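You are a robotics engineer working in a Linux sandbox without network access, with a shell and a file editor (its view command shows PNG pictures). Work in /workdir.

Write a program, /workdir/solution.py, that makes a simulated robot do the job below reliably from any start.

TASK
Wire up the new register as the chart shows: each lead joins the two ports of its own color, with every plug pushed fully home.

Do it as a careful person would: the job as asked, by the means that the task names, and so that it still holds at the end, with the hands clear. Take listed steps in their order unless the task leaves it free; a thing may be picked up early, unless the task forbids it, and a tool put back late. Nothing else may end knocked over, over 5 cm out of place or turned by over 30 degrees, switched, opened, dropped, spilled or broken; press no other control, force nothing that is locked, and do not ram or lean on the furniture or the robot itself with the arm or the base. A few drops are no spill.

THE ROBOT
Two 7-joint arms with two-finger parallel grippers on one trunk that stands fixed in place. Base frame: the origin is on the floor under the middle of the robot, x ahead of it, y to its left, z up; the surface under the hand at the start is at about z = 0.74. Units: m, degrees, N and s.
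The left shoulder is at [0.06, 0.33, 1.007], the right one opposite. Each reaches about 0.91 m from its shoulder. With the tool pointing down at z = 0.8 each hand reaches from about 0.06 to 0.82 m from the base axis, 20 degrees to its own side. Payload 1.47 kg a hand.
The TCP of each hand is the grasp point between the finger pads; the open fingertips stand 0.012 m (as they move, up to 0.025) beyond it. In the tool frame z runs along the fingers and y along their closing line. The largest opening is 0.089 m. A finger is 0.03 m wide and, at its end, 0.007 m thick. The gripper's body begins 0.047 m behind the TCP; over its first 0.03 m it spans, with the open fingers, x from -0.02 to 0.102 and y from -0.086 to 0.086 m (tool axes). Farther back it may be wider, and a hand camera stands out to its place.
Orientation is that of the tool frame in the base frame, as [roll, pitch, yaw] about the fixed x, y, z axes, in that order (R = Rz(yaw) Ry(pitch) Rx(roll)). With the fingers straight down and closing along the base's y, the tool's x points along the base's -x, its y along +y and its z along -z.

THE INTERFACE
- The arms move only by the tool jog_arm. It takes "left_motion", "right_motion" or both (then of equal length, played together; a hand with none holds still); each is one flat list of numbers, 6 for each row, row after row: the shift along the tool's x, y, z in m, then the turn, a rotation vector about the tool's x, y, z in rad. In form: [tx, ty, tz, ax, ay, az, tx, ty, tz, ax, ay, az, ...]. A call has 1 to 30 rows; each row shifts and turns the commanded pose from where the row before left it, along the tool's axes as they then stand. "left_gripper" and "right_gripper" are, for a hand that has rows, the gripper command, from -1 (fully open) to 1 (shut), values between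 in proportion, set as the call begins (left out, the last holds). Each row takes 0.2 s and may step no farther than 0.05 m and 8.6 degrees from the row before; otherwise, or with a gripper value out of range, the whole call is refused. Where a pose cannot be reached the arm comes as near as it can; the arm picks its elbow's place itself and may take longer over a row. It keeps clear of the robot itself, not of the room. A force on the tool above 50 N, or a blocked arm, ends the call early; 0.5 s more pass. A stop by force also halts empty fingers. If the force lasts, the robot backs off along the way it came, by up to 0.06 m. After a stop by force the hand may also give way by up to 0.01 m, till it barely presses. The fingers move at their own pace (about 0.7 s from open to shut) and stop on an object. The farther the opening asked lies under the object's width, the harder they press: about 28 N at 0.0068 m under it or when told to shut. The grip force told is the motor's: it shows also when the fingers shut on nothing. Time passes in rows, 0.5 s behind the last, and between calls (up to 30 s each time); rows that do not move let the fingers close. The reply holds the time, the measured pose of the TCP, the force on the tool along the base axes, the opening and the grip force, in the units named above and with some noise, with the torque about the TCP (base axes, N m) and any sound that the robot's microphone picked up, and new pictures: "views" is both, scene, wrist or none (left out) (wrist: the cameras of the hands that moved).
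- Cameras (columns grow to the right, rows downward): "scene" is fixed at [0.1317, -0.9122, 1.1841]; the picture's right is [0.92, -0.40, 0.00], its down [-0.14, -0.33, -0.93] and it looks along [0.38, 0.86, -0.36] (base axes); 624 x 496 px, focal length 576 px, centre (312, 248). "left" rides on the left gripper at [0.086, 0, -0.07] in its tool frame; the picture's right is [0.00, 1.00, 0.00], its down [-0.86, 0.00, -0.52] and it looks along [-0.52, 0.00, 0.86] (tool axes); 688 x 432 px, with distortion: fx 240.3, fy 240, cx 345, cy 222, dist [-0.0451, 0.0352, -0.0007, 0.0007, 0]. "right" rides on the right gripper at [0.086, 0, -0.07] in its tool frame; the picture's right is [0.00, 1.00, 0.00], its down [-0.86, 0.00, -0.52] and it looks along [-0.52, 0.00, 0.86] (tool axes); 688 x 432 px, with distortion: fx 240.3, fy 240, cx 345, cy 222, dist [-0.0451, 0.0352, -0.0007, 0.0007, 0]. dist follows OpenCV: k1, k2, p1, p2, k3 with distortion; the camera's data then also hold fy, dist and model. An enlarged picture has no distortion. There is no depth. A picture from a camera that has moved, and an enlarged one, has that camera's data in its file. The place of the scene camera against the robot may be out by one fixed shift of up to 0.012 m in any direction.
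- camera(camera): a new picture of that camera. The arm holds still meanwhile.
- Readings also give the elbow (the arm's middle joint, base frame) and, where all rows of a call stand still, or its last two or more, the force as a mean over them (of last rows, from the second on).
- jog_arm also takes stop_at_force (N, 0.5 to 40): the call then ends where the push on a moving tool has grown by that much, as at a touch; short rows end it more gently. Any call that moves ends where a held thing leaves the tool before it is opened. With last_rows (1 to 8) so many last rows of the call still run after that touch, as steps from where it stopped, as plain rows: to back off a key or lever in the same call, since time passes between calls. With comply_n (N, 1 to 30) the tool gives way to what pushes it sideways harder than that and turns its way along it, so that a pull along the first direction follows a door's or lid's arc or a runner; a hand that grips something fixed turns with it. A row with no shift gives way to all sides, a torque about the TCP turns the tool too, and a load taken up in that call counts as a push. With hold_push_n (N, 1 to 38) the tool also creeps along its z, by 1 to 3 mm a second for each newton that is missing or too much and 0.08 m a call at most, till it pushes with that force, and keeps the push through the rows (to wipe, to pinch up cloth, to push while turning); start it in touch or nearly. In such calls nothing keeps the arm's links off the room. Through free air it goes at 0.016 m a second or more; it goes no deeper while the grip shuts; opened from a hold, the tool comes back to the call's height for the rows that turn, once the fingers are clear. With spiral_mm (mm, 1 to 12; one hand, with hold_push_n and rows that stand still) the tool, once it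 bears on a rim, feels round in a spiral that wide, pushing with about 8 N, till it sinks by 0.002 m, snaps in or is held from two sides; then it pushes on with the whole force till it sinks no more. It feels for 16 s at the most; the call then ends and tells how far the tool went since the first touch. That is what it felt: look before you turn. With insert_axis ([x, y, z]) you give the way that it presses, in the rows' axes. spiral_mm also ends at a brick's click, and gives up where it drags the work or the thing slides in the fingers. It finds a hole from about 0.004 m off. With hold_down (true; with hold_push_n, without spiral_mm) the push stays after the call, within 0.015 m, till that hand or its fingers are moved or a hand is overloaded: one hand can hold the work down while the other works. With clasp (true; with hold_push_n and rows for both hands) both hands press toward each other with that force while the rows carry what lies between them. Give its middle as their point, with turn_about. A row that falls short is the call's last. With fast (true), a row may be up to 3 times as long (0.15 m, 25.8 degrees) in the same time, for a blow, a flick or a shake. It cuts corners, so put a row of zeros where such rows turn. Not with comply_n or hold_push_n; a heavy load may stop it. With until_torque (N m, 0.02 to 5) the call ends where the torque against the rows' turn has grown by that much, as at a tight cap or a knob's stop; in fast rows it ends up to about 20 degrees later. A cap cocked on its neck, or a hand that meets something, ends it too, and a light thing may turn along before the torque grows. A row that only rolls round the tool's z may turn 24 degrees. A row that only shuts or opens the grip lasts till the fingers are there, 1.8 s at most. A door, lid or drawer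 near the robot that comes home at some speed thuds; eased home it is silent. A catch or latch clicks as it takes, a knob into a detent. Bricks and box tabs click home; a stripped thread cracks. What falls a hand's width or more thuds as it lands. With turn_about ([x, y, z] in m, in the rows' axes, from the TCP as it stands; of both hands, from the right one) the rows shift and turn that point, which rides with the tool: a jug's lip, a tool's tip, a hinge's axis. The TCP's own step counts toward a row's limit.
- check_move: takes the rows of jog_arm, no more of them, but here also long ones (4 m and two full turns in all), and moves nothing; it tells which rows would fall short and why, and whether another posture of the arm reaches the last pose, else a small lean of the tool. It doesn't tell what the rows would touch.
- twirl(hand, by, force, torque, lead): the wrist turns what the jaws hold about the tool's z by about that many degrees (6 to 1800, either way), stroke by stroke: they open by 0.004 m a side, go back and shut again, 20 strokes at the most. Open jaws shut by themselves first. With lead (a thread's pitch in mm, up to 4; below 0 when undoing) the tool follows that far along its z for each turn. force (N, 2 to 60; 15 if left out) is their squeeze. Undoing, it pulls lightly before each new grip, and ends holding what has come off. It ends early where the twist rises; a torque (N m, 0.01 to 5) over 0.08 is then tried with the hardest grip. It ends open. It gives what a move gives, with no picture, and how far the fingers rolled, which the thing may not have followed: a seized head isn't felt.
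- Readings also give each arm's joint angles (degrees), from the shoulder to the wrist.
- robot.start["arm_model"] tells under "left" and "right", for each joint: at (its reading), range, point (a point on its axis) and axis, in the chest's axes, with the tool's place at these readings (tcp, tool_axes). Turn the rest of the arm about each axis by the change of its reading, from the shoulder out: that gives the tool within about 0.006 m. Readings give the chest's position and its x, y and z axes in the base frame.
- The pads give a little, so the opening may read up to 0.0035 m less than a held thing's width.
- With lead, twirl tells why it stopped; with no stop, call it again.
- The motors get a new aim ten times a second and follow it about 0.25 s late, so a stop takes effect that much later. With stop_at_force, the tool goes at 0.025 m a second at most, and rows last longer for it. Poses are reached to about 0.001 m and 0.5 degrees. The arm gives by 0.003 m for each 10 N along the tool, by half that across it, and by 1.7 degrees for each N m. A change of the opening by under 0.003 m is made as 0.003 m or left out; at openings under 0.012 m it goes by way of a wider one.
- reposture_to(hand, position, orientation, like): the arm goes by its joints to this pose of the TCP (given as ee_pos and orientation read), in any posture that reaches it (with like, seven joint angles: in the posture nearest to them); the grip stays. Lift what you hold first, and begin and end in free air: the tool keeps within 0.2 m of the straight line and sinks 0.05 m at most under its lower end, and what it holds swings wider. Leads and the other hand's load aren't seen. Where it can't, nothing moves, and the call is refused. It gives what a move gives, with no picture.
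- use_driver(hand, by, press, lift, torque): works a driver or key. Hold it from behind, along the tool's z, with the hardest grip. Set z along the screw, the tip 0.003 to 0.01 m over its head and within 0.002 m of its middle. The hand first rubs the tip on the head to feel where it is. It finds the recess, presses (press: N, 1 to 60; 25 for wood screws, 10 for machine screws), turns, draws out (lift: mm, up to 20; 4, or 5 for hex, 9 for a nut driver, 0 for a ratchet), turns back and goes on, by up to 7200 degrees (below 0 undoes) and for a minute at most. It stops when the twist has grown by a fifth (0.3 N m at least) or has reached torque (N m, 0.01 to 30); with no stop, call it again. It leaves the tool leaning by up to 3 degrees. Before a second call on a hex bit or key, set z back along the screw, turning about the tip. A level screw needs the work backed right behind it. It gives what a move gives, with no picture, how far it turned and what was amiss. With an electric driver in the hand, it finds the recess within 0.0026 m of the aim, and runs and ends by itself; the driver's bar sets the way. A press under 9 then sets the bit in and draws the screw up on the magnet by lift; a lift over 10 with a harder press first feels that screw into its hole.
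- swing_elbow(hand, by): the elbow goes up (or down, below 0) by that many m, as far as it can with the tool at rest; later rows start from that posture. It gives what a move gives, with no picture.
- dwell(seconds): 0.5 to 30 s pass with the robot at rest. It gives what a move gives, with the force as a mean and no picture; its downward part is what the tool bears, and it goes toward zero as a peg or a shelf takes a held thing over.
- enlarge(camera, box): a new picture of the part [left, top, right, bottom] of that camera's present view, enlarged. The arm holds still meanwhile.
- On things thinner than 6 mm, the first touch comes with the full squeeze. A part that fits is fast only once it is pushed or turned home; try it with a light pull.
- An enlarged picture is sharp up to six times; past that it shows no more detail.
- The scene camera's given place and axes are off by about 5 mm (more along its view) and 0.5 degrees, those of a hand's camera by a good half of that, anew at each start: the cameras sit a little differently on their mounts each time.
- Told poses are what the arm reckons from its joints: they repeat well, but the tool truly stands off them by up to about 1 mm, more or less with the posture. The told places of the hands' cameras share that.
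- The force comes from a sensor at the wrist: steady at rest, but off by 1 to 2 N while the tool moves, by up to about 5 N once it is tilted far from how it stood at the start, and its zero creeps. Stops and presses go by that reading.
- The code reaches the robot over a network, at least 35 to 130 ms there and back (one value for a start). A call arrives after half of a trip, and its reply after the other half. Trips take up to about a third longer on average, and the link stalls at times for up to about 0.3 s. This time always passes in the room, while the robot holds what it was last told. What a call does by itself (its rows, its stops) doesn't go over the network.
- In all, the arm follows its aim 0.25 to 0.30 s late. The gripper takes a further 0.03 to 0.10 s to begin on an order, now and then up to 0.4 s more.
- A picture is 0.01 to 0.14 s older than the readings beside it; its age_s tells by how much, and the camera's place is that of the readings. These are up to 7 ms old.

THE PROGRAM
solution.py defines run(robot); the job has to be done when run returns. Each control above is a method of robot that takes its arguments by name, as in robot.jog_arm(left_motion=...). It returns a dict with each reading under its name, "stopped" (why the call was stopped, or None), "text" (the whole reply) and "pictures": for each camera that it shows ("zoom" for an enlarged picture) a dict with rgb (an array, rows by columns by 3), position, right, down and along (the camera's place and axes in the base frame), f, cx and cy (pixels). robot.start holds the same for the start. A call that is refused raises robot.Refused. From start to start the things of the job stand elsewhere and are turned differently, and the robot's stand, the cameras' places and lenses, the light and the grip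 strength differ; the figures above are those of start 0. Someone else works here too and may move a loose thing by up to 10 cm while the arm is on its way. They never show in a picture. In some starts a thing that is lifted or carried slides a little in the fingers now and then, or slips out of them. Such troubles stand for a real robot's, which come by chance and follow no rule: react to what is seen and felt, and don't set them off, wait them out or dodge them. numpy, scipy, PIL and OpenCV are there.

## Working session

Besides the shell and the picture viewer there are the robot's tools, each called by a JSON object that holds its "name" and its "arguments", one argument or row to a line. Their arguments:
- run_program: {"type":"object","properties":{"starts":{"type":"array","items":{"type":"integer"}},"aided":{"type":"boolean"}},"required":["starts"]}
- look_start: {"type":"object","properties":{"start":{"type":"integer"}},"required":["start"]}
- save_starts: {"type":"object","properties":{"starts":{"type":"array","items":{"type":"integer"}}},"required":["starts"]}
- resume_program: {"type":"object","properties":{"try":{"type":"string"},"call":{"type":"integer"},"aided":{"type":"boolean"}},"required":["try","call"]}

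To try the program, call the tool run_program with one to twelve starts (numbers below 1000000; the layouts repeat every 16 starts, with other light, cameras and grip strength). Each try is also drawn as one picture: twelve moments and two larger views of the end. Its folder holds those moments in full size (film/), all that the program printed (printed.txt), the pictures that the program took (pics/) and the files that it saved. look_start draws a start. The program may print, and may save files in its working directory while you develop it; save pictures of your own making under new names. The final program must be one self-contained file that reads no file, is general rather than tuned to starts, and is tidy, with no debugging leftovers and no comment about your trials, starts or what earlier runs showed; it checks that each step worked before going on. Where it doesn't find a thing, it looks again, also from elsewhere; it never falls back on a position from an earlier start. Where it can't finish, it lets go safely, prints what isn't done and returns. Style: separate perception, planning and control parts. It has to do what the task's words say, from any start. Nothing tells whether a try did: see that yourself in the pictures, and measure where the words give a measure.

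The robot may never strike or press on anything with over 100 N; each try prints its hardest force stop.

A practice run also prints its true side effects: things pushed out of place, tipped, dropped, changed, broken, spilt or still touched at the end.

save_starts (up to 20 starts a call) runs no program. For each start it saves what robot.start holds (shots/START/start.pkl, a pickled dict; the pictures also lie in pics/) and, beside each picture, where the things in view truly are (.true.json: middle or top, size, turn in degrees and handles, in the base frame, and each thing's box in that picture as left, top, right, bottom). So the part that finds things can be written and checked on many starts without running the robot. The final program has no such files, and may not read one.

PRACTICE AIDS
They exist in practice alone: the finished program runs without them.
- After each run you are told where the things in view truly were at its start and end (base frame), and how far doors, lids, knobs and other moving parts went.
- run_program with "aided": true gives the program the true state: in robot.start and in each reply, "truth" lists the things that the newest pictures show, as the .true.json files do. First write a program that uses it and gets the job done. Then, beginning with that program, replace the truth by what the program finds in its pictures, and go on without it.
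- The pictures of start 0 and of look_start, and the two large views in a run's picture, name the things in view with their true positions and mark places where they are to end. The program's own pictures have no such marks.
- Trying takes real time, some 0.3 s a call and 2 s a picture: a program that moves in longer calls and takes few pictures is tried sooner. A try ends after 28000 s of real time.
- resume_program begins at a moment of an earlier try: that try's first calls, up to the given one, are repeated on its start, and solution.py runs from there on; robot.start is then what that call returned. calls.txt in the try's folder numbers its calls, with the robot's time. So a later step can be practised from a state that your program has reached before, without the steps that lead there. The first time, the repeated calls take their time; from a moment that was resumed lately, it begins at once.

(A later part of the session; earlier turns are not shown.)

View /tmp/a.png

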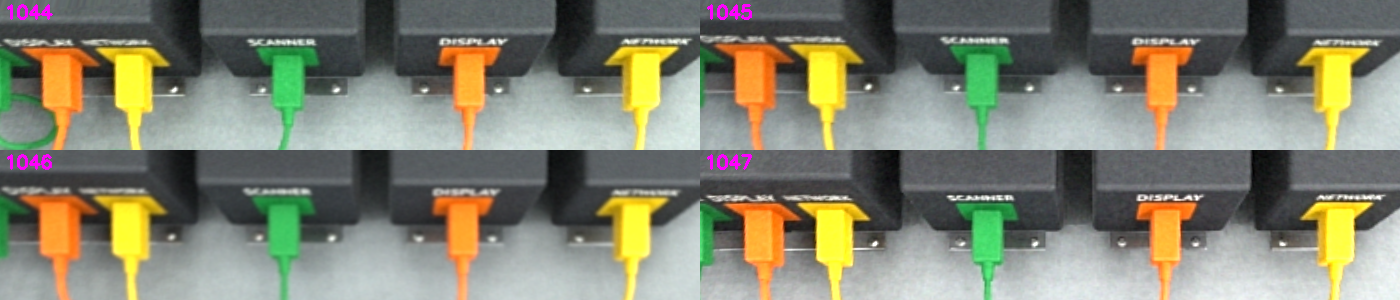

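View /workdir/runs/086_start1044/film.png

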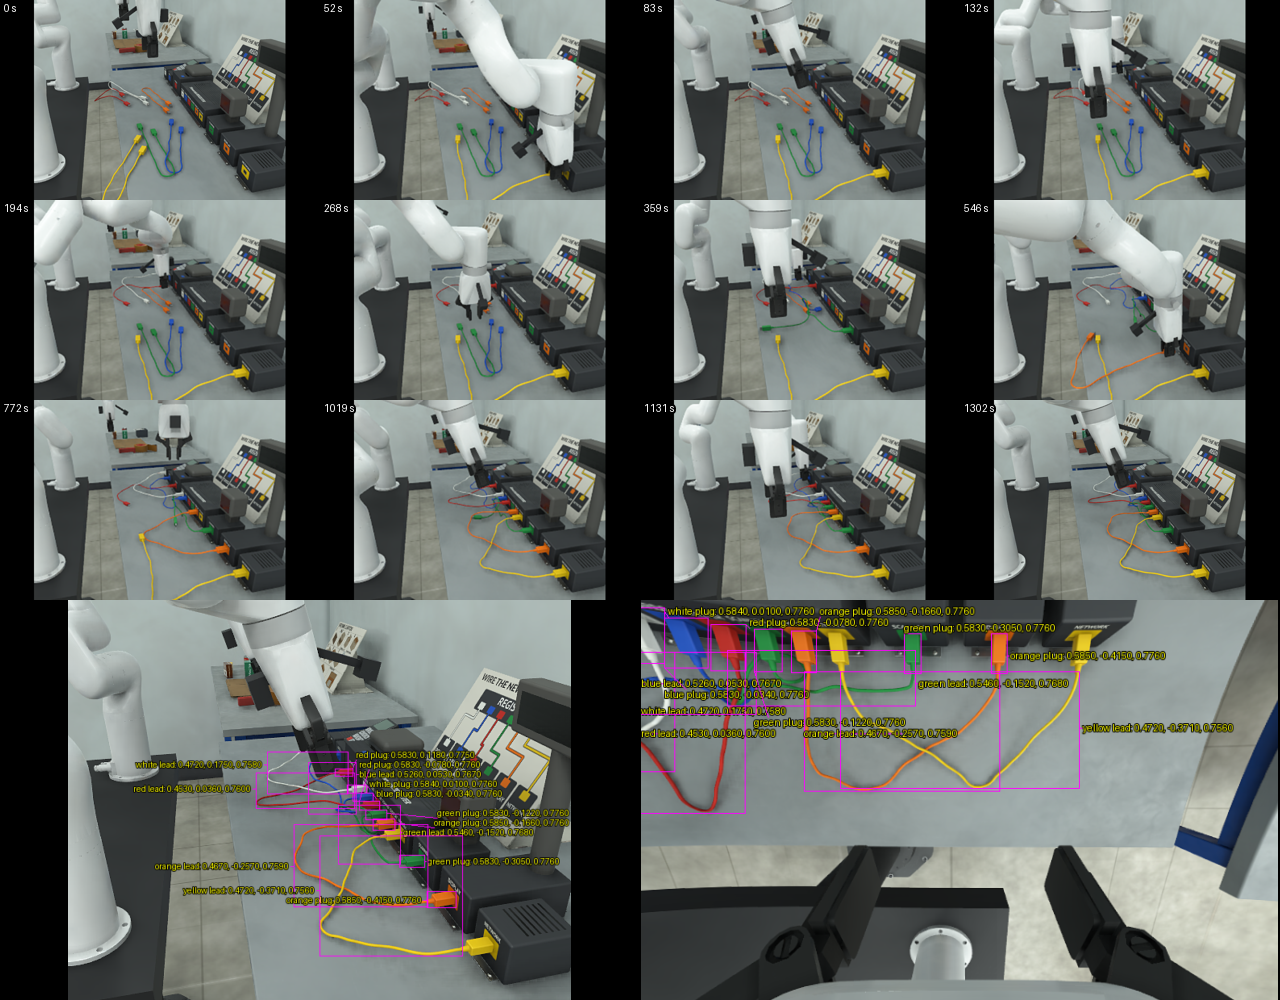

